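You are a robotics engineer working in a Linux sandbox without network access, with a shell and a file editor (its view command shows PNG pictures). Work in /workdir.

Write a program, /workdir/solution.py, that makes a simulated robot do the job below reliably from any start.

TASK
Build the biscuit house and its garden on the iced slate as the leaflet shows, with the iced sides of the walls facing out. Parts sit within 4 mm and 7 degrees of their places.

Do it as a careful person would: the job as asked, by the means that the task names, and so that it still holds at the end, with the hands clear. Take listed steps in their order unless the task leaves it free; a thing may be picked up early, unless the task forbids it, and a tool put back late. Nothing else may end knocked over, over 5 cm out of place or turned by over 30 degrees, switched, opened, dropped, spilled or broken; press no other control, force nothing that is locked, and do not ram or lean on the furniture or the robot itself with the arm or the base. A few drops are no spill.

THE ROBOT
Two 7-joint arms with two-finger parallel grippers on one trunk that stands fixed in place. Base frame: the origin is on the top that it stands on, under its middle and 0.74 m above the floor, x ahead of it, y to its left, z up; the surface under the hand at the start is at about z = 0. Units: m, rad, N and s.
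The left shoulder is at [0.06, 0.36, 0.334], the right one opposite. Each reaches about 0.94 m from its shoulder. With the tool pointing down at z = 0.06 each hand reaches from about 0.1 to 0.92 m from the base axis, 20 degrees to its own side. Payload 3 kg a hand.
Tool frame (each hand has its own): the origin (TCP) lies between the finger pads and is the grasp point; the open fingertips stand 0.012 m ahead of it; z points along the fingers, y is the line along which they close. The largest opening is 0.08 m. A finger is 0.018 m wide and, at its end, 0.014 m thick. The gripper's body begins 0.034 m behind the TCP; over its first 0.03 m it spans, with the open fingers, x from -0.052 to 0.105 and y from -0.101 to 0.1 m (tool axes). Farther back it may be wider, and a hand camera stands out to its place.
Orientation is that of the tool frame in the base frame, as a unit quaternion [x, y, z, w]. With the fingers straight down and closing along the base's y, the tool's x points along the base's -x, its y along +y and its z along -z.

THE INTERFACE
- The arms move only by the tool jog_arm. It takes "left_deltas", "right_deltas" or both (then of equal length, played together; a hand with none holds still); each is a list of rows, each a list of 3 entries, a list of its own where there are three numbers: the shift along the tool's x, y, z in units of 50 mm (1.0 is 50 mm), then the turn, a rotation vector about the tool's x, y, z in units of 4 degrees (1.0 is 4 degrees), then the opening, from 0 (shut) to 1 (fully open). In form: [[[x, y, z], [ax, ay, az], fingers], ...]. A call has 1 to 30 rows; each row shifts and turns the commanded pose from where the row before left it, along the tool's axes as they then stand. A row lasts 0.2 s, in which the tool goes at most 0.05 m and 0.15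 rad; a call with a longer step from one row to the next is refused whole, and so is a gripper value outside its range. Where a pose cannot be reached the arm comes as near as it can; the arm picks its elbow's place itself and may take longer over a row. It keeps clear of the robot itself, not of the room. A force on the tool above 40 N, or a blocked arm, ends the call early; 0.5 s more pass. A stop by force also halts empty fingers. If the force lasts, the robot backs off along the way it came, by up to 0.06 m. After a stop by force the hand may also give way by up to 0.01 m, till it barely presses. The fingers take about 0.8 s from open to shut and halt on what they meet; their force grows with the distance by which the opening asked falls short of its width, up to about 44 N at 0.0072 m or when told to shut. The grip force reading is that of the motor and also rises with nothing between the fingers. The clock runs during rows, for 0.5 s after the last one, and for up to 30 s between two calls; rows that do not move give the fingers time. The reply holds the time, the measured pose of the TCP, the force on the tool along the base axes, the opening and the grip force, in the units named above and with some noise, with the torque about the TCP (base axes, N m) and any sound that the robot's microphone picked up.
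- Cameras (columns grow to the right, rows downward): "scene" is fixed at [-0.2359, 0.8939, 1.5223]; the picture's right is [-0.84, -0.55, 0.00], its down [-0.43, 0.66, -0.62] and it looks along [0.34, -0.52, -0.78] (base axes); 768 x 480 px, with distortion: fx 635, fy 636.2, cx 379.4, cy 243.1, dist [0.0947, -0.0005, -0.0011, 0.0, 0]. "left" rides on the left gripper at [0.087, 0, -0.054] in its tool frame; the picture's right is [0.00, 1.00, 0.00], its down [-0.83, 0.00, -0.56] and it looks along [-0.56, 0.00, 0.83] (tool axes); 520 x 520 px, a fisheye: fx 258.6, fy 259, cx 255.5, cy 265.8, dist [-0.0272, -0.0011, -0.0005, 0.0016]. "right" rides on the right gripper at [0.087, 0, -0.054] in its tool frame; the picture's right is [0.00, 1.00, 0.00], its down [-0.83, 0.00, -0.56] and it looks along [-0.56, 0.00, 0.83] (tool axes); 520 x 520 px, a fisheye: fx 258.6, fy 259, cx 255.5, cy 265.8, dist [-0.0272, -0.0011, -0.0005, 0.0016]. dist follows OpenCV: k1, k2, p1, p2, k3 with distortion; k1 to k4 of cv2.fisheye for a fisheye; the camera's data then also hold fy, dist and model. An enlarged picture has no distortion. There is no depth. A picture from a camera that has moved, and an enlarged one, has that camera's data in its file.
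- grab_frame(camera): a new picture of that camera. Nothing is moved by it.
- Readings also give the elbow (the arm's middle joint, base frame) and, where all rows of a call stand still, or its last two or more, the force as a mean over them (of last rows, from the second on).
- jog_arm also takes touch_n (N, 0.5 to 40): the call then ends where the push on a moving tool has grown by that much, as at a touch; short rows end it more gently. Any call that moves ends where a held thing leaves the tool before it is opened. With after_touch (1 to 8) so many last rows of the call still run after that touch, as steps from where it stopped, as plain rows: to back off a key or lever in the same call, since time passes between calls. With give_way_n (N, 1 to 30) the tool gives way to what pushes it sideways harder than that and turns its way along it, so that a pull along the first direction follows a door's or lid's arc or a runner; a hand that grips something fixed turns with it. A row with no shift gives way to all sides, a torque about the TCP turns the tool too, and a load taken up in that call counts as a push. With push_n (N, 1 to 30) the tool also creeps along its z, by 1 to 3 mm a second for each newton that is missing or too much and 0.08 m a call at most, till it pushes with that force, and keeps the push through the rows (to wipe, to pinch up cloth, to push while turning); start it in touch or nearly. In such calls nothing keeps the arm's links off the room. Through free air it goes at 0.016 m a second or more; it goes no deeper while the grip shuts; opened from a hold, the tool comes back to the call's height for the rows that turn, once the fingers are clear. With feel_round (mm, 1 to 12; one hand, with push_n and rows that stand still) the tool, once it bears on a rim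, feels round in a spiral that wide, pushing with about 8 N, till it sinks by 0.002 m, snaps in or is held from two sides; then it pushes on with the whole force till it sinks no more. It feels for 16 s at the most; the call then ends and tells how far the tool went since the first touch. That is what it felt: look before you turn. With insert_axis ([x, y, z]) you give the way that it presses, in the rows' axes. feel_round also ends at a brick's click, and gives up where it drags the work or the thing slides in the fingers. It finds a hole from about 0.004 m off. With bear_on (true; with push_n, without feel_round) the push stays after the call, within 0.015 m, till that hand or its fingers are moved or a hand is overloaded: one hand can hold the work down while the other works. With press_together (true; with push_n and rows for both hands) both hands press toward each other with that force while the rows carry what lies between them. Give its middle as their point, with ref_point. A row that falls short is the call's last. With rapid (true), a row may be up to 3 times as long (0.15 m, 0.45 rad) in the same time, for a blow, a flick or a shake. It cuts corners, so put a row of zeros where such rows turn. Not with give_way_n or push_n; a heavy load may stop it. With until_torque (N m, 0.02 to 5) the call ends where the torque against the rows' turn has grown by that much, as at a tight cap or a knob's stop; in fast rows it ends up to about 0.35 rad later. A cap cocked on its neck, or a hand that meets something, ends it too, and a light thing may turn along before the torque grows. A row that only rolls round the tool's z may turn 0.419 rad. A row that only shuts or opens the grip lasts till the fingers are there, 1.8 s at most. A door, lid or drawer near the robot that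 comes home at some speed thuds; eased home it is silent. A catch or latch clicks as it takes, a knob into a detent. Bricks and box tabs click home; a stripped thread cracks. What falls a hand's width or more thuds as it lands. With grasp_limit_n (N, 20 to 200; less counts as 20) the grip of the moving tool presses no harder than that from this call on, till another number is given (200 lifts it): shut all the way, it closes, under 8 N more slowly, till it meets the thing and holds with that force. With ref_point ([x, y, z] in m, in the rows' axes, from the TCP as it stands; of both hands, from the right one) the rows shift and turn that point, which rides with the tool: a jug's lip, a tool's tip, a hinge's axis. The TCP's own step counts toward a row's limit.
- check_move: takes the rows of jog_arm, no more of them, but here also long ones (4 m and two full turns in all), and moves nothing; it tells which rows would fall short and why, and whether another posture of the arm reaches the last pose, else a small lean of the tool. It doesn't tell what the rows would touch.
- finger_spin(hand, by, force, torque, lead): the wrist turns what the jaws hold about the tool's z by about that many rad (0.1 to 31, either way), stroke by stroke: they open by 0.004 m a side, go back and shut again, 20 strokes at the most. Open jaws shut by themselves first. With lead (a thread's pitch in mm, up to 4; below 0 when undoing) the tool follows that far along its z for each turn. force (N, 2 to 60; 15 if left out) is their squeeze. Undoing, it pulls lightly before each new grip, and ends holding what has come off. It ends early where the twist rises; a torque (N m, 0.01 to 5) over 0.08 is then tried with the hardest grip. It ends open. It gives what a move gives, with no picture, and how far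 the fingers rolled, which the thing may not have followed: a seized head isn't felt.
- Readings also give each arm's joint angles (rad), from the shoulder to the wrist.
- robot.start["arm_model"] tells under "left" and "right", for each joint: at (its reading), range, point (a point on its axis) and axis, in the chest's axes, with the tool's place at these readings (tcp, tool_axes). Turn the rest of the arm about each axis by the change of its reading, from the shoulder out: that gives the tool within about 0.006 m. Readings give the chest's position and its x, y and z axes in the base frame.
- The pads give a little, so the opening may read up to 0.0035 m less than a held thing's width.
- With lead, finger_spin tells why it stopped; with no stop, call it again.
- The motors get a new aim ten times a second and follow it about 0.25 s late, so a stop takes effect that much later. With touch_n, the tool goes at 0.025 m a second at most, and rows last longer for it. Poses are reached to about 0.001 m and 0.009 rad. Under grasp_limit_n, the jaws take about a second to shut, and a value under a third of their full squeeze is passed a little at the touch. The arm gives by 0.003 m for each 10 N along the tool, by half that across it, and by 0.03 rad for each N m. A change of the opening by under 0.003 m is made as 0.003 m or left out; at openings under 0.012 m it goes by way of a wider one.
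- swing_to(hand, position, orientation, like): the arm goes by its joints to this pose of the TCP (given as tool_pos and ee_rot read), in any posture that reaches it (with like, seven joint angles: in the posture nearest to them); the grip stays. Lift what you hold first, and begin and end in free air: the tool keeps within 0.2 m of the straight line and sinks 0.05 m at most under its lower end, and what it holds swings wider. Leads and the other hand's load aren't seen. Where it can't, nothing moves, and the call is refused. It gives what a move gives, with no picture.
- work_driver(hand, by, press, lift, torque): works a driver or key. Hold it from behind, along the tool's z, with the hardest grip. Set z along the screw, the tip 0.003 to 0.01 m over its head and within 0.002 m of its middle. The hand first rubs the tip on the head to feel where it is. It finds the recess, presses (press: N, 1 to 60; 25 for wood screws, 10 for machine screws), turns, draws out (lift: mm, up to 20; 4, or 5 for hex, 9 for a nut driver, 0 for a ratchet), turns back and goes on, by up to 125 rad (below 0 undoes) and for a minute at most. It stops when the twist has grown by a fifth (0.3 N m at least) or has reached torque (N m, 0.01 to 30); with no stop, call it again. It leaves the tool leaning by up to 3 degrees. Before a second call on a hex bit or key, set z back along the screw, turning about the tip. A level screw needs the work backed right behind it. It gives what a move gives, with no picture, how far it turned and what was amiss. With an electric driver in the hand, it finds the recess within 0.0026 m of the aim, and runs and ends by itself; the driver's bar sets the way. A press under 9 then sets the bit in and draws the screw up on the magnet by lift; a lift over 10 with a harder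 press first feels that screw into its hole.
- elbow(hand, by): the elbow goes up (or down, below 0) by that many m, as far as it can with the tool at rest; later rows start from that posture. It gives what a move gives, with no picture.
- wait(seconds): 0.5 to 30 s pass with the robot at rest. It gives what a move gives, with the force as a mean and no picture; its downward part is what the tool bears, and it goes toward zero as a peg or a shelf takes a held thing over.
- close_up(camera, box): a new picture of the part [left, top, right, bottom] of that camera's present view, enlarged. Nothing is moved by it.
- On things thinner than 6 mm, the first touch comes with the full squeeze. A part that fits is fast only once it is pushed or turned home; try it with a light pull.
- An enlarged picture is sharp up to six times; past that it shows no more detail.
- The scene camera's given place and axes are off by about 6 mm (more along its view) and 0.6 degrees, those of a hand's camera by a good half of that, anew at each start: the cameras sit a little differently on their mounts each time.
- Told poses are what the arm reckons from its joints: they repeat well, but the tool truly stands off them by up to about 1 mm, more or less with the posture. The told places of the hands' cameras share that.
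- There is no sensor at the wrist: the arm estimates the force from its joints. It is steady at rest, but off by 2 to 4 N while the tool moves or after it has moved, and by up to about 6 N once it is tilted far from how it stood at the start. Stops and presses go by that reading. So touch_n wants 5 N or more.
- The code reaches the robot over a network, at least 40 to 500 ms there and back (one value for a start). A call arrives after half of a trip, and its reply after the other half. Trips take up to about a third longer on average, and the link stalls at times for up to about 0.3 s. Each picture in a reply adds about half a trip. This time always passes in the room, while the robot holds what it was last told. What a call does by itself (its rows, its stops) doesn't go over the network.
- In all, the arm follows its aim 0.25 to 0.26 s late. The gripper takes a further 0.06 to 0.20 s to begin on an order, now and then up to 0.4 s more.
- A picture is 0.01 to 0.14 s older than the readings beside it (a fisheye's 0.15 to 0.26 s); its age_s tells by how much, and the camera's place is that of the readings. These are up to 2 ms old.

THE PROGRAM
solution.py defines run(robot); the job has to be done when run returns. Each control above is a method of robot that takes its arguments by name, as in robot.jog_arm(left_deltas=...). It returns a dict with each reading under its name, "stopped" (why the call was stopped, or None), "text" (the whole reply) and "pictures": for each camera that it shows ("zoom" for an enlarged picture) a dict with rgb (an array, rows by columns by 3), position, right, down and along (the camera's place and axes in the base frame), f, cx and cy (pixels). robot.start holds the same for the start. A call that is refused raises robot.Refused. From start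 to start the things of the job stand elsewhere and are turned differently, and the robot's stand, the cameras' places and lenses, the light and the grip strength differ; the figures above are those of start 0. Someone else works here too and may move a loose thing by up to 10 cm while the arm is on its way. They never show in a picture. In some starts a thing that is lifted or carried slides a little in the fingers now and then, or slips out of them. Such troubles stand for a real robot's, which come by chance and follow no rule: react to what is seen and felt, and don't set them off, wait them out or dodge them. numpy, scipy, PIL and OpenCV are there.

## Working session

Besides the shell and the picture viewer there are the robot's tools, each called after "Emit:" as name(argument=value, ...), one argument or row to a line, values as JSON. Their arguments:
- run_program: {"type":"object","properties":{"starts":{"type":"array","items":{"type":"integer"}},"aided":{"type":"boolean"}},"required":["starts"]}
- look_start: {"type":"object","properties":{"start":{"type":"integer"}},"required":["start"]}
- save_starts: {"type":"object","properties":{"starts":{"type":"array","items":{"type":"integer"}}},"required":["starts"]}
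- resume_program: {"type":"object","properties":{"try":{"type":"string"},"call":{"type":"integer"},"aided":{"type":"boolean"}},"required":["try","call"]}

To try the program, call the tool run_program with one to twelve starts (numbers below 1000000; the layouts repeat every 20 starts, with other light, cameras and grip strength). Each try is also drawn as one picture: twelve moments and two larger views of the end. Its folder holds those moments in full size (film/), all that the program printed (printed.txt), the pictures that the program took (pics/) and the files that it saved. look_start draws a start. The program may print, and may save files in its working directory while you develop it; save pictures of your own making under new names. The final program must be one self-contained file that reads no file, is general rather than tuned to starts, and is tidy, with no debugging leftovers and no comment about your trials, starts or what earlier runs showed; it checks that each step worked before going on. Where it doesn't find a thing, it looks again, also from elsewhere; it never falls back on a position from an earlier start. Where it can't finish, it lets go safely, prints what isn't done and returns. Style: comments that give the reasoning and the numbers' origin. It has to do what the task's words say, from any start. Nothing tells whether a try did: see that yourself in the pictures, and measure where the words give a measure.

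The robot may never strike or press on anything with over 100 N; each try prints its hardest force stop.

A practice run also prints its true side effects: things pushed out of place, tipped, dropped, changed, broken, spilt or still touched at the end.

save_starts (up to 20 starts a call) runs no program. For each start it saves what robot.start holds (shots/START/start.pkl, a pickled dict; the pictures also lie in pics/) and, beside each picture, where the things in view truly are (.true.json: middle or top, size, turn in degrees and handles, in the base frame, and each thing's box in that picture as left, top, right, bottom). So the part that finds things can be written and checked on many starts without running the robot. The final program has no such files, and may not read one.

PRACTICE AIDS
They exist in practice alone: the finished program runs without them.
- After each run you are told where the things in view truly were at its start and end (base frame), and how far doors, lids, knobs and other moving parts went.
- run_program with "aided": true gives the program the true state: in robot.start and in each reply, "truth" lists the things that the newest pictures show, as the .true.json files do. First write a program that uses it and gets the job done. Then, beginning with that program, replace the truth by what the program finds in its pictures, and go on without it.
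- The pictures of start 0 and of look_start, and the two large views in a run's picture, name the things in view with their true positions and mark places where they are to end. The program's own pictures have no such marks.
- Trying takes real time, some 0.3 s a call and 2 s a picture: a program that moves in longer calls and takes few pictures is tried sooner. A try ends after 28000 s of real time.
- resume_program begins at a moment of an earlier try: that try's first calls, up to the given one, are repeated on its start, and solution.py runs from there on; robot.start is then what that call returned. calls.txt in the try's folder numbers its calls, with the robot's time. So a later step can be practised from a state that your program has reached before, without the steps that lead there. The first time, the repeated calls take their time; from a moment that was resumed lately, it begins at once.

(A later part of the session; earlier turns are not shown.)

Emit:
run_program(
  starts=[80,81,82,84,85,86,87,88,89,97],
)

```text
start 80: the program ran to its end; ended at 1566 s after 832 calls; force stops 0; side effects: none; picture: runs/030_start80/film.png
truly, at the start (base frame, m): iced slate middle [0.339, -0.046, 0.014], turned -84.0 degrees; door gable middle [0.395, 0.302, 0.054], turned -90.0 degrees; biscuit wall middle [0.395, 0.173, 0.036], turned -90.0 degrees; biscuit roof middle [0.42, -0.265, 0.031], turned -90.0 degrees; biscuit fence middle [0.325, 0.338, 0.026], turned -90.0 degrees; round window gable middle [0.46, 0.302, 0.054], turned -90.0 degrees; biscuit wall middle [0.46, 0.173, 0.036], turned -90.0 degrees; biscuit roof middle [0.42, -0.36, 0.031], turned -90.0 degrees; biscuit fence middle [0.325, 0.258, 0.026], turned -90.0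 degrees; wafer roll middle [0.259, 0.295, 0.024], turned 0.0 degrees; sugar snowman middle [0.264, 0.192, 0.034], turned 148.0 degrees; chocolate stick middle [0.46, -0.445, 0.046], turned -90.0 degrees; large star biscuit middle [0.28, -0.26, 0.016], turned -90.0 degrees; medium star biscuit middle [0.28, -0.393, 0.016], turned -90.0 degrees; small star biscuit middle [0.28, -0.332, 0.016], turned -90.0 degrees; tiny star biscuit middle [0.211, -0.532, 0.006], turned -131.0 degrees
truly, at the end (base frame, m): iced slate middle [0.339, -0.046, 0.014], turned -84.0 degrees; door gable middle [0.31, -0.006, 0.06], turned -84.0 degrees; biscuit wall middle [0.355, 0.045, 0.042], turned -174.0 degrees; biscuit roof middle [0.357, 0.038, 0.094], turned 95.0 degrees; biscuit fence middle [0.326, 0.339, 0.026], turned -89.0 degrees; round window gable middle [0.411, 0.003, 0.06], turned 95.0 degrees; biscuit wall middle [0.366, -0.047, 0.042], turned 6.0 degrees; biscuit roof middle [0.364, -0.04, 0.094], turned 95.0 degrees; biscuit fence middle [0.326, 0.259, 0.026], turned -89.0 degrees; wafer roll middle [0.36, -0.001, 0.112], turned 95.0 degrees; sugar snowman middle [0.29, 0.16, 0.034], turned 91.0 degrees; chocolate stick middle [0.346, -0.299, 0.018], turned -71.0 degrees; large star biscuit middle [0.28, -0.26, 0.016], turned -90.0 degrees; medium star biscuit middle [0.28, -0.393, 0.016], turned -90.0 degrees; small star biscuit middle [0.28, -0.332, 0.016], turned -90.0 degrees; tiny star biscuit middle [0.211, -0.532, 0.006], turned -131.0 degrees
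Looking again: released.
Looking again: the fingers did not get hold of the round window gable.
Looking again: the fingers did not get hold of the round window gable.
Looking again: released.
Looking again: no grasp suits the chocolate stick.
Looking again: no grasp suits the chocolate stick.
Looking again: no grasp suits the chocolate stick.
Looking again: no grasp suits the chocolate stick.
dev cap

start 81: the program ran to its end; ended at 786 s after 444 calls; force stops 0; side effects: none; picture: runs/030_start81/film.png
truly, at the start (base frame, m): iced slate middle [0.332, -0.046, 0.014], turned -100.0 degrees; door gable middle [0.395, 0.302, 0.054], turned -90.0 degrees; biscuit wall middle [0.395, 0.173, 0.036], turned -90.0 degrees; biscuit roof middle [0.42, -0.265, 0.031], turned -90.0 degrees; biscuit fence middle [0.325, 0.338, 0.026], turned -90.0 degrees; round window gable middle [0.46, 0.302, 0.054], turned -90.0 degrees; biscuit wall middle [0.46, 0.173, 0.036], turned -90.0 degrees; biscuit roof middle [0.42, -0.36, 0.031], turned -90.0 degrees; biscuit fence middle [0.325, 0.258, 0.026], turned -90.0 degrees; wafer roll middle [0.259, 0.295, 0.024], turned 0.0 degrees; sugar snowman middle [0.16, 0.254, 0.024], turned 111.0 degrees; chocolate stick middle [0.46, -0.445, 0.046], turned -90.0 degrees; large star biscuit middle [0.395, -0.449, 0.016], turned -169.0 degrees; medium star biscuit middle [0.238, -0.528, 0.006], turned 179.0 degrees; small star biscuit middle [0.258, -0.34, 0.016], turned 176.0 degrees; tiny star biscuit middle [0.28, -0.45, 0.016], turned -90.0 degrees
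truly, at the end (base frame, m): iced slate middle [0.332, -0.046, 0.014], turned -100.0 degrees; door gable middle [0.367, 0.19, 0.041], turned -91.0 degrees; biscuit wall middle [0.398, 0.173, 0.036], turned -90.0 degrees; biscuit roof middle [0.42, -0.265, 0.031], turned -90.0 degrees; biscuit fence middle [0.325, 0.338, 0.026], turned -90.0 degrees; round window gable middle [0.414, -0.018, 0.06], turned 80.0 degrees; biscuit wall middle [0.46, 0.173, 0.036], turned -90.0 degrees; biscuit roof middle [0.42, -0.36, 0.031], turned -90.0 degrees; biscuit fence middle [0.325, 0.258, 0.026], turned -90.0 degrees; wafer roll middle [0.259, 0.295, 0.024], turned 0.0 degrees; sugar snowman middle [0.29, -0.261, 0.034], turned -165.0 degrees; chocolate stick middle [0.46, -0.445, 0.046], turned -90.0 degrees; large star biscuit middle [0.395, -0.449, 0.016], turned -169.0 degrees; medium star biscuit middle [0.238, -0.528, 0.006], turned 179.0 degrees; small star biscuit middle [0.258, -0.34, 0.016], turned 176.0 degrees; tiny star biscuit middle [0.28, -0.45, 0.016], turned -90.0 degrees
Looking again: released.
Looking again: no grasp suits the door gable.
Looking again: no grasp suits the door gable.
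Looking again: no grasp suits the door gable.
Looking again: no grasp suits the door gable.
Looking again: no grasp suits the door gable.
Looking again: no grasp suits the door gable.
Looking again: no grasp suits the door gable.
dev cap

start 82: the program ran to its end; ended at 1652 s after 924 calls; force stops 0; side effects: none; picture: runs/030_start82/film.png
truly, at the start (base frame, m): iced slate middle [0.279, -0.038, 0.014], turned 95.0 degrees; door gable middle [0.395, 0.302, 0.054], turned -90.0 degrees; biscuit wall middle [0.395, 0.173, 0.036], turned -90.0 degrees; biscuit roof middle [0.42, -0.265, 0.031], turned -90.0 degrees; biscuit fence middle [0.325, 0.338, 0.026], turned -90.0 degrees; round window gable middle [0.46, 0.302, 0.054], turned -90.0 degrees; biscuit wall middle [0.46, 0.173, 0.036], turned -90.0 degrees; biscuit roof middle [0.42, -0.36, 0.031], turned -90.0 degrees; biscuit fence middle [0.325, 0.258, 0.026], turned -90.0 degrees; wafer roll middle [0.259, 0.295, 0.024], turned 0.0 degrees; sugar snowman middle [0.17, 0.259, 0.024], turned 124.0 degrees; chocolate stick middle [0.46, -0.445, 0.046], turned -90.0 degrees; large star biscuit middle [0.289, -0.237, 0.016], turned 88.0 degrees; medium star biscuit middle [0.28, -0.393, 0.016], turned -90.0 degrees; small star biscuit middle [0.28, -0.332, 0.016], turned -90.0 degrees; tiny star biscuit middle [0.256, -0.534, 0.006], turned -76.0 degrees
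truly, at the end (base frame, m): iced slate middle [0.279, -0.038, 0.014], turned 95.0 degrees; door gable middle [0.306, -0.078, 0.06], turned 94.0 degrees; biscuit wall middle [0.253, -0.035, 0.042], turned -176.0 degrees; biscuit roof middle [0.253, -0.043, 0.094], turned 94.0 degrees; biscuit fence middle [0.325, 0.338, 0.026], turned -90.0 degrees; round window gable middle [0.206, -0.086, 0.06], turned -85.0 degrees; biscuit wall middle [0.259, -0.129, 0.042], turned 5.0 degrees; biscuit roof middle [0.26, -0.121, 0.094], turned -86.0 degrees; biscuit fence middle [0.325, 0.258, 0.026], turned -90.0 degrees; wafer roll middle [0.256, -0.082, 0.112], turned 94.0 degrees; sugar snowman middle [0.17, 0.259, 0.024], turned 124.0 degrees; chocolate stick middle [0.242, 0.049, 0.052], turned 20.0 degrees; large star biscuit middle [0.288, -0.237, 0.016], turned 88.0 degrees; medium star biscuit middle [0.269, -0.44, 0.016], turned -60.0 degrees; small star biscuit middle [0.268, 0.158, 0.016], turned -62.0 degrees; tiny star biscuit middle [0.256, -0.534, 0.006], turned -76.0 degrees
Looking again: the round window gable slipped out of the fingers.
Looking again: released.
Looking again: released.
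Looking again: no large star was found.
Looking again: no grasp suits the large star.
Looking again: no grasp suits the large star.
Looking again: no grasp suits the large star.
Looking again: no grasp suits the large star.
dev cap

start 84: the program ran to its end; ended at 982 s after 640 calls; force stops 0; side effects: none; picture: runs/030_start84/film.png
truly, at the start (base frame, m): iced slate middle [0.322, 0.051, 0.014], turned -23.0 degrees; door gable middle [0.39, 0.401, 0.054], turned -92.0 degrees; biscuit wall middle [0.387, 0.272, 0.036], turned -92.0 degrees; biscuit roof middle [0.42, -0.165, 0.031], turned -90.0 degrees; biscuit fence middle [0.321, 0.439, 0.026], turned -92.0 degrees; round window gable middle [0.455, 0.399, 0.054], turned -92.0 degrees; biscuit wall middle [0.452, 0.27, 0.036], turned -92.0 degrees; biscuit roof middle [0.42, -0.26, 0.031], turned -90.0 degrees; biscuit fence middle [0.319, 0.359, 0.026], turned -92.0 degrees; wafer roll middle [0.254, 0.397, 0.024], turned -2.0 degrees; sugar snowman middle [0.222, 0.284, 0.034], turned 10.0 degrees; chocolate stick middle [0.46, -0.345, 0.046], turned -90.0 degrees; large star biscuit middle [0.28, -0.16, 0.016], turned -90.0 degrees; medium star biscuit middle [0.28, -0.293, 0.016], turned -90.0 degrees; small star biscuit middle [0.28, -0.232, 0.016], turned -90.0 degrees; tiny star biscuit middle [0.28, -0.35, 0.016], turned -90.0 degrees
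truly, at the end (base frame, m): iced slate middle [0.322, 0.051, 0.014], turned -23.0 degrees; door gable middle [0.273, 0.044, 0.06], turned -23.0 degrees; biscuit wall middle [0.367, 0.049, 0.047], turned 0.0 degrees; biscuit roof middle [0.42, -0.165, 0.031], turned -90.0 degrees; biscuit fence middle [0.321, 0.439, 0.026], turned -92.0 degrees; round window gable middle [0.312, 0.137, 0.06], turned 157.0 degrees; biscuit wall middle [0.333, 0.074, 0.042], turned 67.0 degrees; biscuit roof middle [0.42, -0.26, 0.031], turned -90.0 degrees; biscuit fence middle [0.318, 0.359, 0.026], turned -92.0 degrees; wafer roll middle [0.253, 0.397, 0.024], turned -2.0 degrees; sugar snowman middle [0.222, 0.284, 0.034], turned 10.0 degrees; chocolate stick middle [0.46, -0.345, 0.046], turned -90.0 degrees; large star biscuit middle [0.28, -0.16, 0.016], turned -90.0 degrees; medium star biscuit middle [0.28, -0.293, 0.016], turned -90.0 degrees; small star biscuit middle [0.28, -0.232, 0.016], turned -90.0 degrees; tiny star biscuit middle [0.28, -0.35, 0.016], turned -90.0 degrees
Looking again: released.
Looking again: no grasp suits the wall.
Looking again: no grasp suits the wall.
Looking again: no grasp suits the wall.
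Looking again: no grasp suits the wall.
Looking again: no grasp suits the wall.
Looking again: no grasp suits the wall.
Looking again: no grasp suits the wall.
dev cap

start 85: the program ran to its end; ended at 689 s after 389 calls; force stops 0; side effects: none; picture: runs/030_start85/film.png
truly, at the start (base frame, m): iced slate middle [0.339, -0.048, 0.014], turned 91.0 degrees; door gable middle [0.395, 0.302, 0.054], turned -90.0 degrees; biscuit wall middle [0.395, 0.173, 0.036], turned -90.0 degrees; biscuit roof middle [0.42, -0.265, 0.031], turned -90.0 degrees; biscuit fence middle [0.325, 0.338, 0.026], turned -90.0 degrees; round window gable middle [0.46, 0.302, 0.054], turned -90.0 degrees; biscuit wall middle [0.46, 0.173, 0.036], turned -90.0 degrees; biscuit roof middle [0.42, -0.36, 0.031], turned -90.0 degrees; biscuit fence middle [0.325, 0.258, 0.026], turned -90.0 degrees; wafer roll middle [0.259, 0.295, 0.024], turned 0.0 degrees; chocolate stick middle [0.46, -0.445, 0.046], turned -90.0 degrees; large star biscuit middle [0.266, -0.25, 0.016], turned -73.0 degrees; medium star biscuit middle [0.28, -0.393, 0.016], turned -90.0 degrees; small star biscuit middle [0.264, -0.323, 0.016], turned -147.0 degrees; tiny star biscuit middle [0.235, -0.529, 0.006], turned -132.0 degrees; meringue tip middle [0.421, -0.467, 0.027], turned -59.0 degrees
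truly, at the end (base frame, m): iced slate middle [0.339, -0.048, 0.014], turned 91.0 degrees; door gable middle [0.395, 0.302, 0.054], turned -91.0 degrees; biscuit wall middle [0.395, 0.173, 0.036], turned -90.0 degrees; biscuit roof middle [0.42, -0.265, 0.031], turned -90.0 degrees; biscuit fence middle [0.325, 0.338, 0.026], turned -90.0 degrees; round window gable middle [0.451, 0.269, 0.022], turned -109.0 degrees; biscuit wall middle [0.46, 0.172, 0.036], turned -90.0 degrees; biscuit roof middle [0.42, -0.36, 0.031], turned -90.0 degrees; biscuit fence middle [0.325, 0.258, 0.026], turned -90.0 degrees; wafer roll middle [0.259, 0.295, 0.024], turned 0.0 degrees; sugar snowman middle [0.243, 0.164, 0.034], turned 28.0 degrees; chocolate stick middle [0.46, -0.445, 0.046], turned -90.0 degrees; large star biscuit middle [0.266, -0.25, 0.016], turned -73.0 degrees; medium star biscuit middle [0.28, -0.393, 0.016], turned -90.0 degrees; small star biscuit middle [0.264, -0.323, 0.016], turned -147.0 degrees; tiny star biscuit middle [0.235, -0.529, 0.006], turned -132.0 degrees
Looking again: released.
Looking again: no grasp suits the round window gable.
Looking again: no grasp suits the round window gable.
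Looking again: no grasp suits the round window gable.
Looking again: no grasp suits the round window gable.
Looking again: no grasp suits the round window gable.
Looking again: no grasp suits the round window gable.
Looking again: no grasp suits the round window gable.
dev cap

start 86: the program ran to its end; ended at 1100 s after 556 calls; force stops 0; side effects: none; picture: runs/030_start86/film.png
truly, at the start (base frame, m): iced slate middle [0.333, 0.065, 0.014], turned -92.0 degrees; door gable middle [0.395, 0.402, 0.054], turned -90.0 degrees; biscuit wall middle [0.395, 0.273, 0.036], turned -90.0 degrees; biscuit roof middle [0.42, -0.165, 0.031], turned -90.0 degrees; biscuit fence middle [0.325, 0.438, 0.026], turned -90.0 degrees; round window gable middle [0.46, 0.402, 0.054], turned -90.0 degrees; biscuit wall middle [0.46, 0.273, 0.036], turned -90.0 degrees; biscuit roof middle [0.42, -0.26, 0.031], turned -90.0 degrees; biscuit fence middle [0.325, 0.358, 0.026], turned -90.0 degrees; wafer roll middle [0.259, 0.395, 0.024], turned 0.0 degrees; sugar snowman middle [0.32, 0.499, 0.024], turned -10.0 degrees; chocolate stick middle [0.46, -0.345, 0.046], turned -90.0 degrees; large star biscuit middle [0.284, -0.123, 0.016], turned 92.0 degrees; medium star biscuit middle [0.28, -0.293, 0.016], turned -90.0 degrees; small star biscuit middle [0.265, -0.231, 0.016], turned 146.0 degrees; tiny star biscuit middle [0.28, -0.35, 0.016], turned -90.0 degrees
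truly, at the end (base frame, m): iced slate middle [0.333, 0.065, 0.014], turned -92.0 degrees; door gable middle [0.31, 0.107, 0.06], turned -92.0 degrees; biscuit wall middle [0.358, 0.059, 0.042], turned -2.0 degrees; biscuit roof middle [0.42, -0.165, 0.031], turned -90.0 degrees; biscuit fence middle [0.325, 0.438, 0.026], turned -90.0 degrees; round window gable middle [0.41, 0.104, 0.06], turned 88.0 degrees; biscuit wall middle [0.38, 0.134, 0.029], turned -95.0 degrees; biscuit roof middle [0.42, -0.26, 0.031], turned -90.0 degrees; biscuit fence middle [0.325, 0.358, 0.026], turned -90.0 degrees; wafer roll middle [0.259, 0.395, 0.024], turned 0.0 degrees; sugar snowman middle [0.32, 0.499, 0.024], turned -10.0 degrees; chocolate stick middle [0.46, -0.345, 0.046], turned -90.0 degrees; large star biscuit middle [0.284, -0.123, 0.016], turned 92.0 degrees; medium star biscuit middle [0.28, -0.293, 0.016], turned -90.0 degrees; small star biscuit middle [0.265, -0.231, 0.016], turned 146.0 degrees; tiny star biscuit middle [0.28, -0.35, 0.016], turned -90.0 degrees
Looking again: released.
Looking again: no grasp suits the wall.
Looking again: no grasp suits the wall.
Looking again: no grasp suits the wall.
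Looking again: no grasp suits the wall.
Looking again: no grasp suits the wall.
Looking again: no grasp suits the wall.
Looking again: no grasp suits the wall.
dev cap

start 87: the program ran to its end; ended at 2583 s after 1382 calls; force stops 0; side effects: none; picture: runs/030_start87/film.png
truly, at the start (base frame, m): iced slate middle [0.318, 0.052, 0.014], turned -28.0 degrees; door gable middle [0.395, 0.402, 0.054], turned -90.0 degrees; biscuit wall middle [0.395, 0.273, 0.036], turned -90.0 degrees; biscuit roof middle [0.42, -0.165, 0.031], turned -90.0 degrees; biscuit fence middle [0.325, 0.438, 0.026], turned -90.0 degrees; round window gable middle [0.46, 0.402, 0.054], turned -90.0 degrees; biscuit wall middle [0.46, 0.273, 0.036], turned -90.0 degrees; biscuit roof middle [0.42, -0.26, 0.031], turned -90.0 degrees; biscuit fence middle [0.325, 0.358, 0.026], turned -90.0 degrees; wafer roll middle [0.259, 0.395, 0.024], turned 0.0 degrees; sugar snowman middle [0.261, 0.268, 0.034], turned 44.0 degrees; chocolate stick middle [0.46, -0.345, 0.046], turned -90.0 degrees; large star biscuit middle [0.28, -0.16, 0.016], turned -90.0 degrees; medium star biscuit middle [0.237, -0.427, 0.006], turned 137.0 degrees; small star biscuit middle [0.264, -0.229, 0.016], turned -63.0 degrees; tiny star biscuit middle [0.269, -0.342, 0.016], turned 16.0 degrees
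truly, at the end (base frame, m): iced slate middle [0.318, 0.052, 0.014], turned -28.0 degrees; door gable middle [0.27, 0.05, 0.06], turned -28.0 degrees; biscuit roof middle [0.259, 0.113, 0.094], turned 152.0 degrees; biscuit fence middle [0.202, 0.023, 0.032], turned 151.0 degrees; round window gable middle [0.317, 0.139, 0.06], turned 152.0 degrees; biscuit wall middle [0.334, 0.074, 0.042], turned 62.0 degrees; biscuit roof middle [0.328, 0.076, 0.094], turned -28.0 degrees; biscuit fence middle [0.284, -0.02, 0.032], turned 152.0 degrees; wafer roll middle [0.293, 0.095, 0.112], turned 152.0 degrees; sugar snowman middle [0.456, -0.1, 0.013], turned -46.0 degrees; large star biscuit middle [0.411, 0.035, 0.034], turned -148.0 degrees; medium star biscuit middle [0.412, 0.035, 0.045], turned 32.0 degrees; small star biscuit middle [0.411, 0.036, 0.056], turned -147.0 degrees; tiny star biscuit middle [0.411, 0.036, 0.067], turned 29.0 degrees; meringue tip middle [0.412, 0.037, 0.089], turned 17.0 degrees; open biscuit bag middle [0.294, -0.601, 0.121], turned -92.0 degrees
Looking again: released.
Looking again: the fingers did not get hold of the door gable.
Looking again: the fingers did not get hold of the door gable.
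Looking again: the door gable has shifted in the fingers.
Looking again: the wafer roll slipped out of the fingers.
Looking again: the wafer roll slipped out of the fingers.
Looking again: released.
Looking again: no grasp suits the snowman.
dev cap

start 88: the program ran to its end; ended at 1160 s after 615 calls; force stops 0; side effects: none; picture: runs/030_start88/film.png
truly, at the start (base frame, m): iced slate middle [0.359, 0.054, 0.014], turned -100.0 degrees; door gable middle [0.395, 0.402, 0.054], turned -90.0 degrees; biscuit wall middle [0.395, 0.273, 0.036], turned -90.0 degrees; biscuit roof middle [0.42, -0.165, 0.031], turned -90.0 degrees; biscuit fence middle [0.325, 0.438, 0.026], turned -90.0 degrees; round window gable middle [0.46, 0.402, 0.054], turned -90.0 degrees; biscuit wall middle [0.46, 0.273, 0.036], turned -90.0 degrees; biscuit roof middle [0.42, -0.26, 0.031], turned -90.0 degrees; biscuit fence middle [0.325, 0.358, 0.026], turned -90.0 degrees; wafer roll middle [0.259, 0.395, 0.024], turned 0.0 degrees; sugar snowman middle [0.319, 0.26, 0.034], turned -177.0 degrees; chocolate stick middle [0.46, -0.345, 0.046], turned -90.0 degrees; large star biscuit middle [0.304, -0.154, 0.016], turned 167.0 degrees; medium star biscuit middle [0.212, -0.448, 0.006], turned -43.0 degrees; small star biscuit middle [0.28, -0.232, 0.016], turned -90.0 degrees; tiny star biscuit middle [0.269, -0.347, 0.016], turned -123.0 degrees
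truly, at the end (base frame, m): iced slate middle [0.359, 0.054, 0.014], turned -100.0 degrees; door gable middle [0.341, 0.1, 0.06], turned -100.0 degrees; biscuit wall middle [0.366, 0.239, 0.018], turned -85.0 degrees; biscuit roof middle [0.42, -0.165, 0.031], turned -90.0 degrees; biscuit fence middle [0.325, 0.438, 0.026], turned -90.0 degrees; round window gable middle [0.441, 0.083, 0.06], turned 80.0 degrees; biscuit wall middle [0.382, 0.045, 0.042], turned -10.0 degrees; biscuit roof middle [0.42, -0.26, 0.031], turned -90.0 degrees; biscuit fence middle [0.325, 0.358, 0.026], turned -90.0 degrees; wafer roll middle [0.259, 0.395, 0.024], turned 0.0 degrees; sugar snowman middle [0.211, 0.08, 0.024], turned -116.0 degrees; chocolate stick middle [0.46, -0.345, 0.046], turned -90.0 degrees; large star biscuit middle [0.304, -0.154, 0.016], turned 167.0 degrees; medium star biscuit middle [0.212, -0.448, 0.006], turned -43.0 degrees; small star biscuit middle [0.28, -0.232, 0.016], turned -90.0 degrees; tiny star biscuit middle [0.269, -0.347, 0.016], turned -123.0 degrees
Looking again: the door gable slipped out of the fingers.
Looking again: released.
Looking again: no grasp suits the wall.
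Looking again: no grasp suits the wall.
Looking again: no grasp suits the wall.
Looking again: no grasp suits the wall.
Looking again: no grasp suits the wall.
Looking again: no grasp suits the wall.
dev cap

start 89: the program ran to its end; ended at 851 s after 529 calls; force stops 0; side effects: none; picture: runs/030_start89/film.png
truly, at the start (base frame, m): iced slate middle [0.307, 0.062, 0.014], turned 175.0 degrees; door gable middle [0.395, 0.402, 0.054], turned -90.0 degrees; biscuit wall middle [0.395, 0.273, 0.036], turned -90.0 degrees; biscuit roof middle [0.414, -0.147, 0.031], turned -89.0 degrees; biscuit fence middle [0.325, 0.438, 0.026], turned -90.0 degrees; round window gable middle [0.46, 0.402, 0.054], turned -90.0 degrees; biscuit wall middle [0.46, 0.273, 0.036], turned -90.0 degrees; biscuit roof middle [0.416, -0.242, 0.031], turned -89.0 degrees; biscuit fence middle [0.325, 0.358, 0.026], turned -90.0 degrees; wafer roll middle [0.259, 0.395, 0.024], turned 0.0 degrees; sugar snowman middle [0.24, 0.276, 0.034], turned 37.0 degrees; chocolate stick middle [0.457, -0.326, 0.046], turned -89.0 degrees; large star biscuit middle [0.298, -0.151, 0.016], turned 34.0 degrees; medium star biscuit middle [0.276, -0.277, 0.016], turned -89.0 degrees; small star biscuit middle [0.275, -0.216, 0.016], turned -89.0 degrees; tiny star biscuit middle [0.265, -0.44, 0.006], turned 122.0 degrees
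truly, at the end (base frame, m): iced slate middle [0.307, 0.062, 0.014], turned 175.0 degrees; door gable middle [0.351, 0.081, 0.06], turned 175.0 degrees; biscuit wall middle [0.3, 0.036, 0.042], turned -95.0 degrees; biscuit roof middle [0.414, -0.147, 0.031], turned -89.0 degrees; biscuit fence middle [0.325, 0.438, 0.026], turned -90.0 degrees; round window gable middle [0.342, -0.017, 0.06], turned -4.0 degrees; biscuit wall middle [0.419, 0.173, 0.017], turned -94.0 degrees; biscuit roof middle [0.416, -0.242, 0.031], turned -89.0 degrees; biscuit fence middle [0.325, 0.358, 0.026], turned -90.0 degrees; wafer roll middle [0.259, 0.395, 0.024], turned 0.0 degrees; sugar snowman middle [0.24, 0.276, 0.034], turned 37.0 degrees; chocolate stick middle [0.457, -0.326, 0.046], turned -89.0 degrees; large star biscuit middle [0.298, -0.151, 0.016], turned 34.0 degrees; medium star biscuit middle [0.276, -0.277, 0.016], turned -89.0 degrees; small star biscuit middle [0.275, -0.216, 0.016], turned -89.0 degrees; tiny star biscuit middle [0.265, -0.44, 0.006], turned 122.0 degrees
Looking again: released.
Looking again: no grasp suits the wall.
Looking again: no grasp suits the wall.
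Looking again: no grasp suits the wall.
Looking again: no grasp suits the wall.
Looking again: no grasp suits the wall.
Looking again: no grasp suits the wall.
Looking again: no grasp suits the wall.
dev cap

start 97: the program ran to its end; ended at 1979 s after 1190 calls; force stops 0; side effects: house star medium is still touched; picture: runs/030_start97/film.png
truly, at the start (base frame, m): iced slate middle [0.281, -0.042, 0.014], turned -168.0 degrees; door gable middle [0.345, 0.302, 0.054], turned -90.0 degrees; biscuit wall middle [0.345, 0.173, 0.036], turned -90.0 degrees; biscuit roof middle [0.37, -0.265, 0.031], turned -90.0 degrees; biscuit fence middle [0.275, 0.338, 0.026], turned -90.0 degrees; round window gable middle [0.41, 0.302, 0.054], turned -90.0 degrees; biscuit wall middle [0.41, 0.173, 0.036], turned -90.0 degrees; biscuit roof middle [0.37, -0.36, 0.031], turned -90.0 degrees; biscuit fence middle [0.275, 0.258, 0.026], turned -90.0 degrees; wafer roll middle [0.209, 0.295, 0.024], turned 0.0 degrees; sugar snowman middle [0.153, 0.225, 0.024], turned 91.0 degrees; chocolate stick middle [0.41, -0.445, 0.046], turned -90.0 degrees; large star biscuit middle [0.233, -0.23, 0.016], turned -113.0 degrees; medium star biscuit middle [0.23, -0.393, 0.016], turned -90.0 degrees; small star biscuit middle [0.23, -0.332, 0.016], turned -90.0 degrees; tiny star biscuit middle [0.23, -0.45, 0.016], turned -90.0 degrees
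truly, at the end (base frame, m): iced slate middle [0.281, -0.042, 0.014], turned -168.0 degrees; door gable middle [0.317, -0.01, 0.06], turned -168.0 degrees; biscuit wall middle [0.373, -0.048, 0.042], turned 102.0 degrees; biscuit roof middle [0.366, -0.05, 0.094], turned 12.0 degrees; biscuit fence middle [0.293, 0.341, 0.026], turned -88.0 degrees; round window gable middle [0.338, -0.108, 0.06], turned 12.0 degrees; biscuit roof middle [0.289, -0.066, 0.094], turned -168.0 degrees; biscuit fence middle [0.296, 0.272, 0.026], turned -88.0 degrees; wafer roll middle [0.327, -0.058, 0.112], turned 12.0 degrees; sugar snowman middle [0.153, 0.225, 0.024], turned 91.0 degrees; chocolate stick middle [0.199, -0.089, 0.052], turned -39.0 degrees; large star biscuit middle [0.198, -0.089, 0.034], turned -49.0 degrees; medium star biscuit middle [0.199, -0.084, 0.098], turned 73.0 degrees; small star biscuit middle [0.23, -0.332, 0.016], turned -90.0 degrees; tiny star biscuit middle [0.23, -0.45, 0.016], turned -90.0 degrees; meringue tip middle [0.249, 0.16, 0.027], turned 131.0 degrees
Looking again: released.
Looking again: the fingers did not get hold of the door gable.
Looking again: the fingers did not get hold of the door gable.
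Looking again: the fingers did not get hold of the door gable.
Looking again: the door gable slipped out of the fingers.
Looking again: released.
Looking again: the medium star has shifted in the fingers.
Looking again: the medium star does not go into its place.
dev cap
```

```bash
cd /workdir; for s in 80 87 97; do echo "== $s"; grep -E "DROP|OFFER|aloft|offered|TAKE|took|TROUBLE|underneath| grip 0.0[0-9]* 0.06|confirm.*gable|!!.*(stop|short)" runs/030_start$s/log.txt | sed -n '1,26p' | cut -c1-150; done; echo == 82;  grep -E "DROP|OFFER|aloft|offered|TAKE|took|underneath" runs/030_start82/log.txt | cut -c1-150; tail -qn1 runs/030_*/log.txt | tr '\n' ';'
```

```text
== 80
  59  confirm round window gable 0.68 0.91 [-0.2 -0.1 0.4 0.2 -0.9 0.0]
  68 DROP round window gable [376.2 101.6 239.5 124.1 -123.8 -7.2]
  68 TROUBLE released
 126  confirm round window gable 0.8 0.94 [0.7 -0.2 -0.3 -0.9 -0.2 -0.4]
 132  grip 0.0 0.0627108978858466 [-0.0 0.1 -0.3 0.1 0.1 -0.1]
 135 TROUBLE the fingers did not get hold of the round window gable
 196  confirm round window gable 0.79 0.93 [0.5 -0.5 -0.8 -0.5 -0.2 -0.2]
 199    !! jog_arm left stopped in row 1 (left hand): the held thing left the tool; the commanded pose is now the measured one F [-0.2, -1.1, 0.8] gap
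 199  grip 0.0 0.0627108978858466 [0.8 0.1 -4.7 -0.2 -0.3 -0.3]
 202 TROUBLE the fingers did not get hold of the round window gable
 263  confirm round window gable 0.74 0.97 [0.4 -0.5 -0.1 0.2 0.0 -0.0]
 268  grip 0.0582 0.06271089788584659 [-0.4 0.4 0.1 -0.1 -0.1 0.2]
 268 OFFER round window gable right 3.63 [-42.2 12.0 27.5 18.1 117.9 -117.9] [1.7 -0.0 84.4 -173.9 0.0 46.6]
 274  aloft 0.78 [4.5 -3.4 3.0 1.2 -2.4 -2.3]
 278 TAKE 0.78 [-45.8 14.0 25.8 13.1 117.3 -118.8] [1.7 -0.0 84.4 -173.9 0.0 46.6]
 280  offered 0.78 [3.2 0.7 -0.8 -0.5 0.2 -0.7]
 283  offered 0.84 [0.7 1.3 -0.7 -0.2 0.0 -1.1]
 285  took 0.0053 [-0.1 0.1 -1.2 -0.3 0.2 -0.0]
 328  confirm door gable 0.78 0.96 [1.1 0.3 0.1 0.8 0.2 -0.4]
 347    !! jog_arm right stopped in row 9 (right hand): the force on the tool changed by as much as was asked; the commanded pose now lies on the row'
 348    !! jog_arm right the right tool went since the first touch: [-0.0003, 0.0013, -0.0065] | stopped in row 2 (right hand): it sank and bears agai
 650 DROP chocolate stick [400.7 -282.3 239.6 -152.1 85.2 -4.9]
 650 TROUBLE released
 697 TROUBLE no grasp suits the chocolate stick
 742 TROUBLE no grasp suits the chocolate stick
 787 TROUBLE no grasp suits the chocolate stick
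== 87
  59  confirm round window gable 0.54 0.73 [1.1 0.1 0.8 -0.1 -1.3 -0.3]
  92  confirm door gable 0.6 0.81 [0.0 -1.4 0.4 -1.3 -0.2 0.3]
 103 DROP door gable [372.3 233.4 240.3 -117.9 -119.9 -2.7]
 103 TROUBLE released
 156  confirm door gable 0.8 0.96 [0.1 1.1 0.3 1.3 -0.1 -0.6]
 161  grip 0.0 0.06869768367495124 [0.5 -0.4 -2.0 0.0 -0.4 0.1]
 164 TROUBLE the fingers did not get hold of the door gable
 241  confirm door gable 0.81 0.97 [0.1 1.4 0.3 0.9 -0.3 -0.2]
 247  grip 0.0 0.06869768367495124 [1.8 -0.3 -3.1 0.2 -0.0 0.0]
 250 TROUBLE the fingers did not get hold of the door gable
 309  confirm door gable 0.79 0.96 [-0.3 0.5 0.5 0.9 -0.0 -0.4]
 313  grip 0.0585 0.0627108978858466 [-0.3 0.5 0.5 -0.2 0.2 0.2]
 313 OFFER door gable right 3.75 [42.2 -10.5 27.5 -18.1 -117.9 -117.9] [-1.7 0.0 84.4 173.9 -0.0 46.6]
 319  aloft 0.79 [1.6 3.2 -1.0 -0.6 -1.3 -2.8]
 323 TAKE 1.19 [42.3 -11.4 27.8 -16.2 -115.3 -116.2] [-1.2 0.0 83.9 177.3 -0.0 31.3]
 325  offered 0.85 [0.3 -2.8 2.7 -0.6 -0.2 2.4]
 328  offered 0.89 [2.8 -2.1 5.1 -0.1 -0.6 2.4]
 330  took 0.0059 [1.0 0.4 -0.8 0.1 -0.3 0.0]
 346 TROUBLE the door gable has shifted in the fingers
 713 TROUBLE the wafer roll slipped out of the fingers
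 788 TROUBLE the wafer roll slipped out of the fingers
 952    !! jog_arm right stopped in row 8 (right hand): the force on the tool changed by as much as was asked; the commanded pose now lies on the row'
 978    !! jog_arm right stopped in row 12 (right hand): the force on the tool changed by as much as was asked; the commanded pose now lies on the row
1059    !! jog_arm right stopped in row 13 (right hand): the force on the tool changed by as much as was asked; the commanded pose now lies on the row
1334 DROP snowman [287.6 35.2 240.0 45.4 -162.3 -5.6]
1334 TROUBLE released
== 97
  59  confirm round window gable 0.7 0.88 [0.3 1.6 0.2 1.1 -0.4 0.2]
  93  confirm door gable 0.73 0.95 [0.1 -0.4 0.1 -0.7 -0.3 -0.2]
 103 DROP door gable [310.7 125.1 240.5 -124.3 -123.2 7.7]
 103 TROUBLE released
 157  confirm door gable 0.75 0.97 [-0.4 -0.2 -0.0 -0.1 0.1 0.3]
 163    !! jog_arm right stopped in row 1 (right hand): the held thing left the tool; the commanded pose is now the measured one F [1.0, 0.8, -0.1] ga
 163  grip 0.0404 0.06869768367495124 [-0.3 -0.1 0.0 0.2 -0.0 0.2]
 166 TROUBLE the fingers did not get hold of the door gable
 220  confirm door gable 0.76 0.97 [-1.0 0.3 -0.1 -0.7 0.1 0.2]
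 223    !! jog_arm right stopped in row 1 (right hand): the held thing left the tool; the commanded pose is now the measured one F [-0.6, 0.3, 1.2] ga
 223  grip 0.0244 0.0627108978858466 [-1.3 0.4 -4.9 -0.0 -0.0 -0.1]
 226 TROUBLE the fingers did not get hold of the door gable
 280  confirm door gable 0.79 0.94 [-0.1 0.4 0.3 -0.1 -0.2 0.1]
 285  grip 0.0 0.0627108978858466 [0.6 -1.4 -3.6 0.4 -0.0 -0.0]
 288 TROUBLE the fingers did not get hold of the door gable
 342  confirm door gable 0.78 0.97 [-0.8 -0.1 0.1 -0.8 0.1 0.6]
 346  grip 0.0515 0.0627108978858466 [0.1 -0.3 0.3 -0.2 0.1 -0.3]
 346 OFFER door gable right 1.84 [43.1 -12.4 27.2 -86.4 2.0 25.2] [-0.6 0.0 82.9 0.0 170.0 0.0]
 352  aloft 0.36 [-2.6 0.5 3.2 3.3 2.4 -0.9]
 355 TAKE 0.28 [43.2 -12.1 27.4 -86.6 1.8 24.8] [-0.6 0.0 82.9 0.0 170.0 0.0]
 357  offered 0.65 [-2.8 0.1 1.8 0.3 0.1 -0.2]
 360  offered 0.78 [-1.3 2.0 5.2 1.4 0.2 -0.3]
 362 TROUBLE the door gable slipped out of the fingers
 425  confirm door gable 0.79 0.93 [-0.2 0.4 0.1 -0.1 0.1 -0.8]
 428  grip 0.0566 0.06271089788584659 [0.8 -0.1 0.2 -0.0 0.1 0.0]
 428 OFFER door gable right 0.69 [-43.1 9.9 27.2 86.4 -2.0 25.2] [0.6 -0.0 82.9 -179.3 0.0 15.7]
== 82
 206 DROP wall [311.0 -26.4 239.8 -123.4 -123.6 7.9]
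 302 OFFER wall left 4.99 [-37.8 13.4 26.0 87.8 23.5 23.5] [1.2 -0.0 51.9 -177.3 0.0 31.3]
 306  aloft 0.9 [1.2 -0.7 0.4 -0.8 -0.1 -2.7]
 309  offered 0.96 [-0.7 1.0 -0.7 0.9 -0.1 2.4]
 309  underneath [array([[0.1362, 0.0013],
 312 TAKE 2.85 [-39.3 11.9 26.3 88.3 25.5 25.8] [1.2 -0.0 51.9 -177.3 0.0 31.3]
 314  offered 0.9 [-0.6 0.8 1.3 0.4 0.1 2.9]
 317  offered 0.97 [-0.7 1.4 1.5 1.6 0.5 2.2]
 319  took 0.0065 [0.4 -0.2 0.1 -0.1 0.3 0.0]
 384 DROP roof [387.8 -258.1 239.7 -115.8 117.2 8.0]
 833 END real 1802 cpu 265 MB 386; 445 END real 975 cpu 153 MB 387; 925 END real 2149 cpu 488 MB 461; 641 END real 1239 cpu 183 MB 410; 390 END real 851 cpu 115 MB 381; 557 END real 1216 cpu 136 MB 420;1383 END real 2995 cpu 378 MB 424; 616 END real 1352 cpu 190 MB 489; 530 END real 1101 cpu 164 MB 384;1191 END real 2542 cpu 334 MB 386;
```

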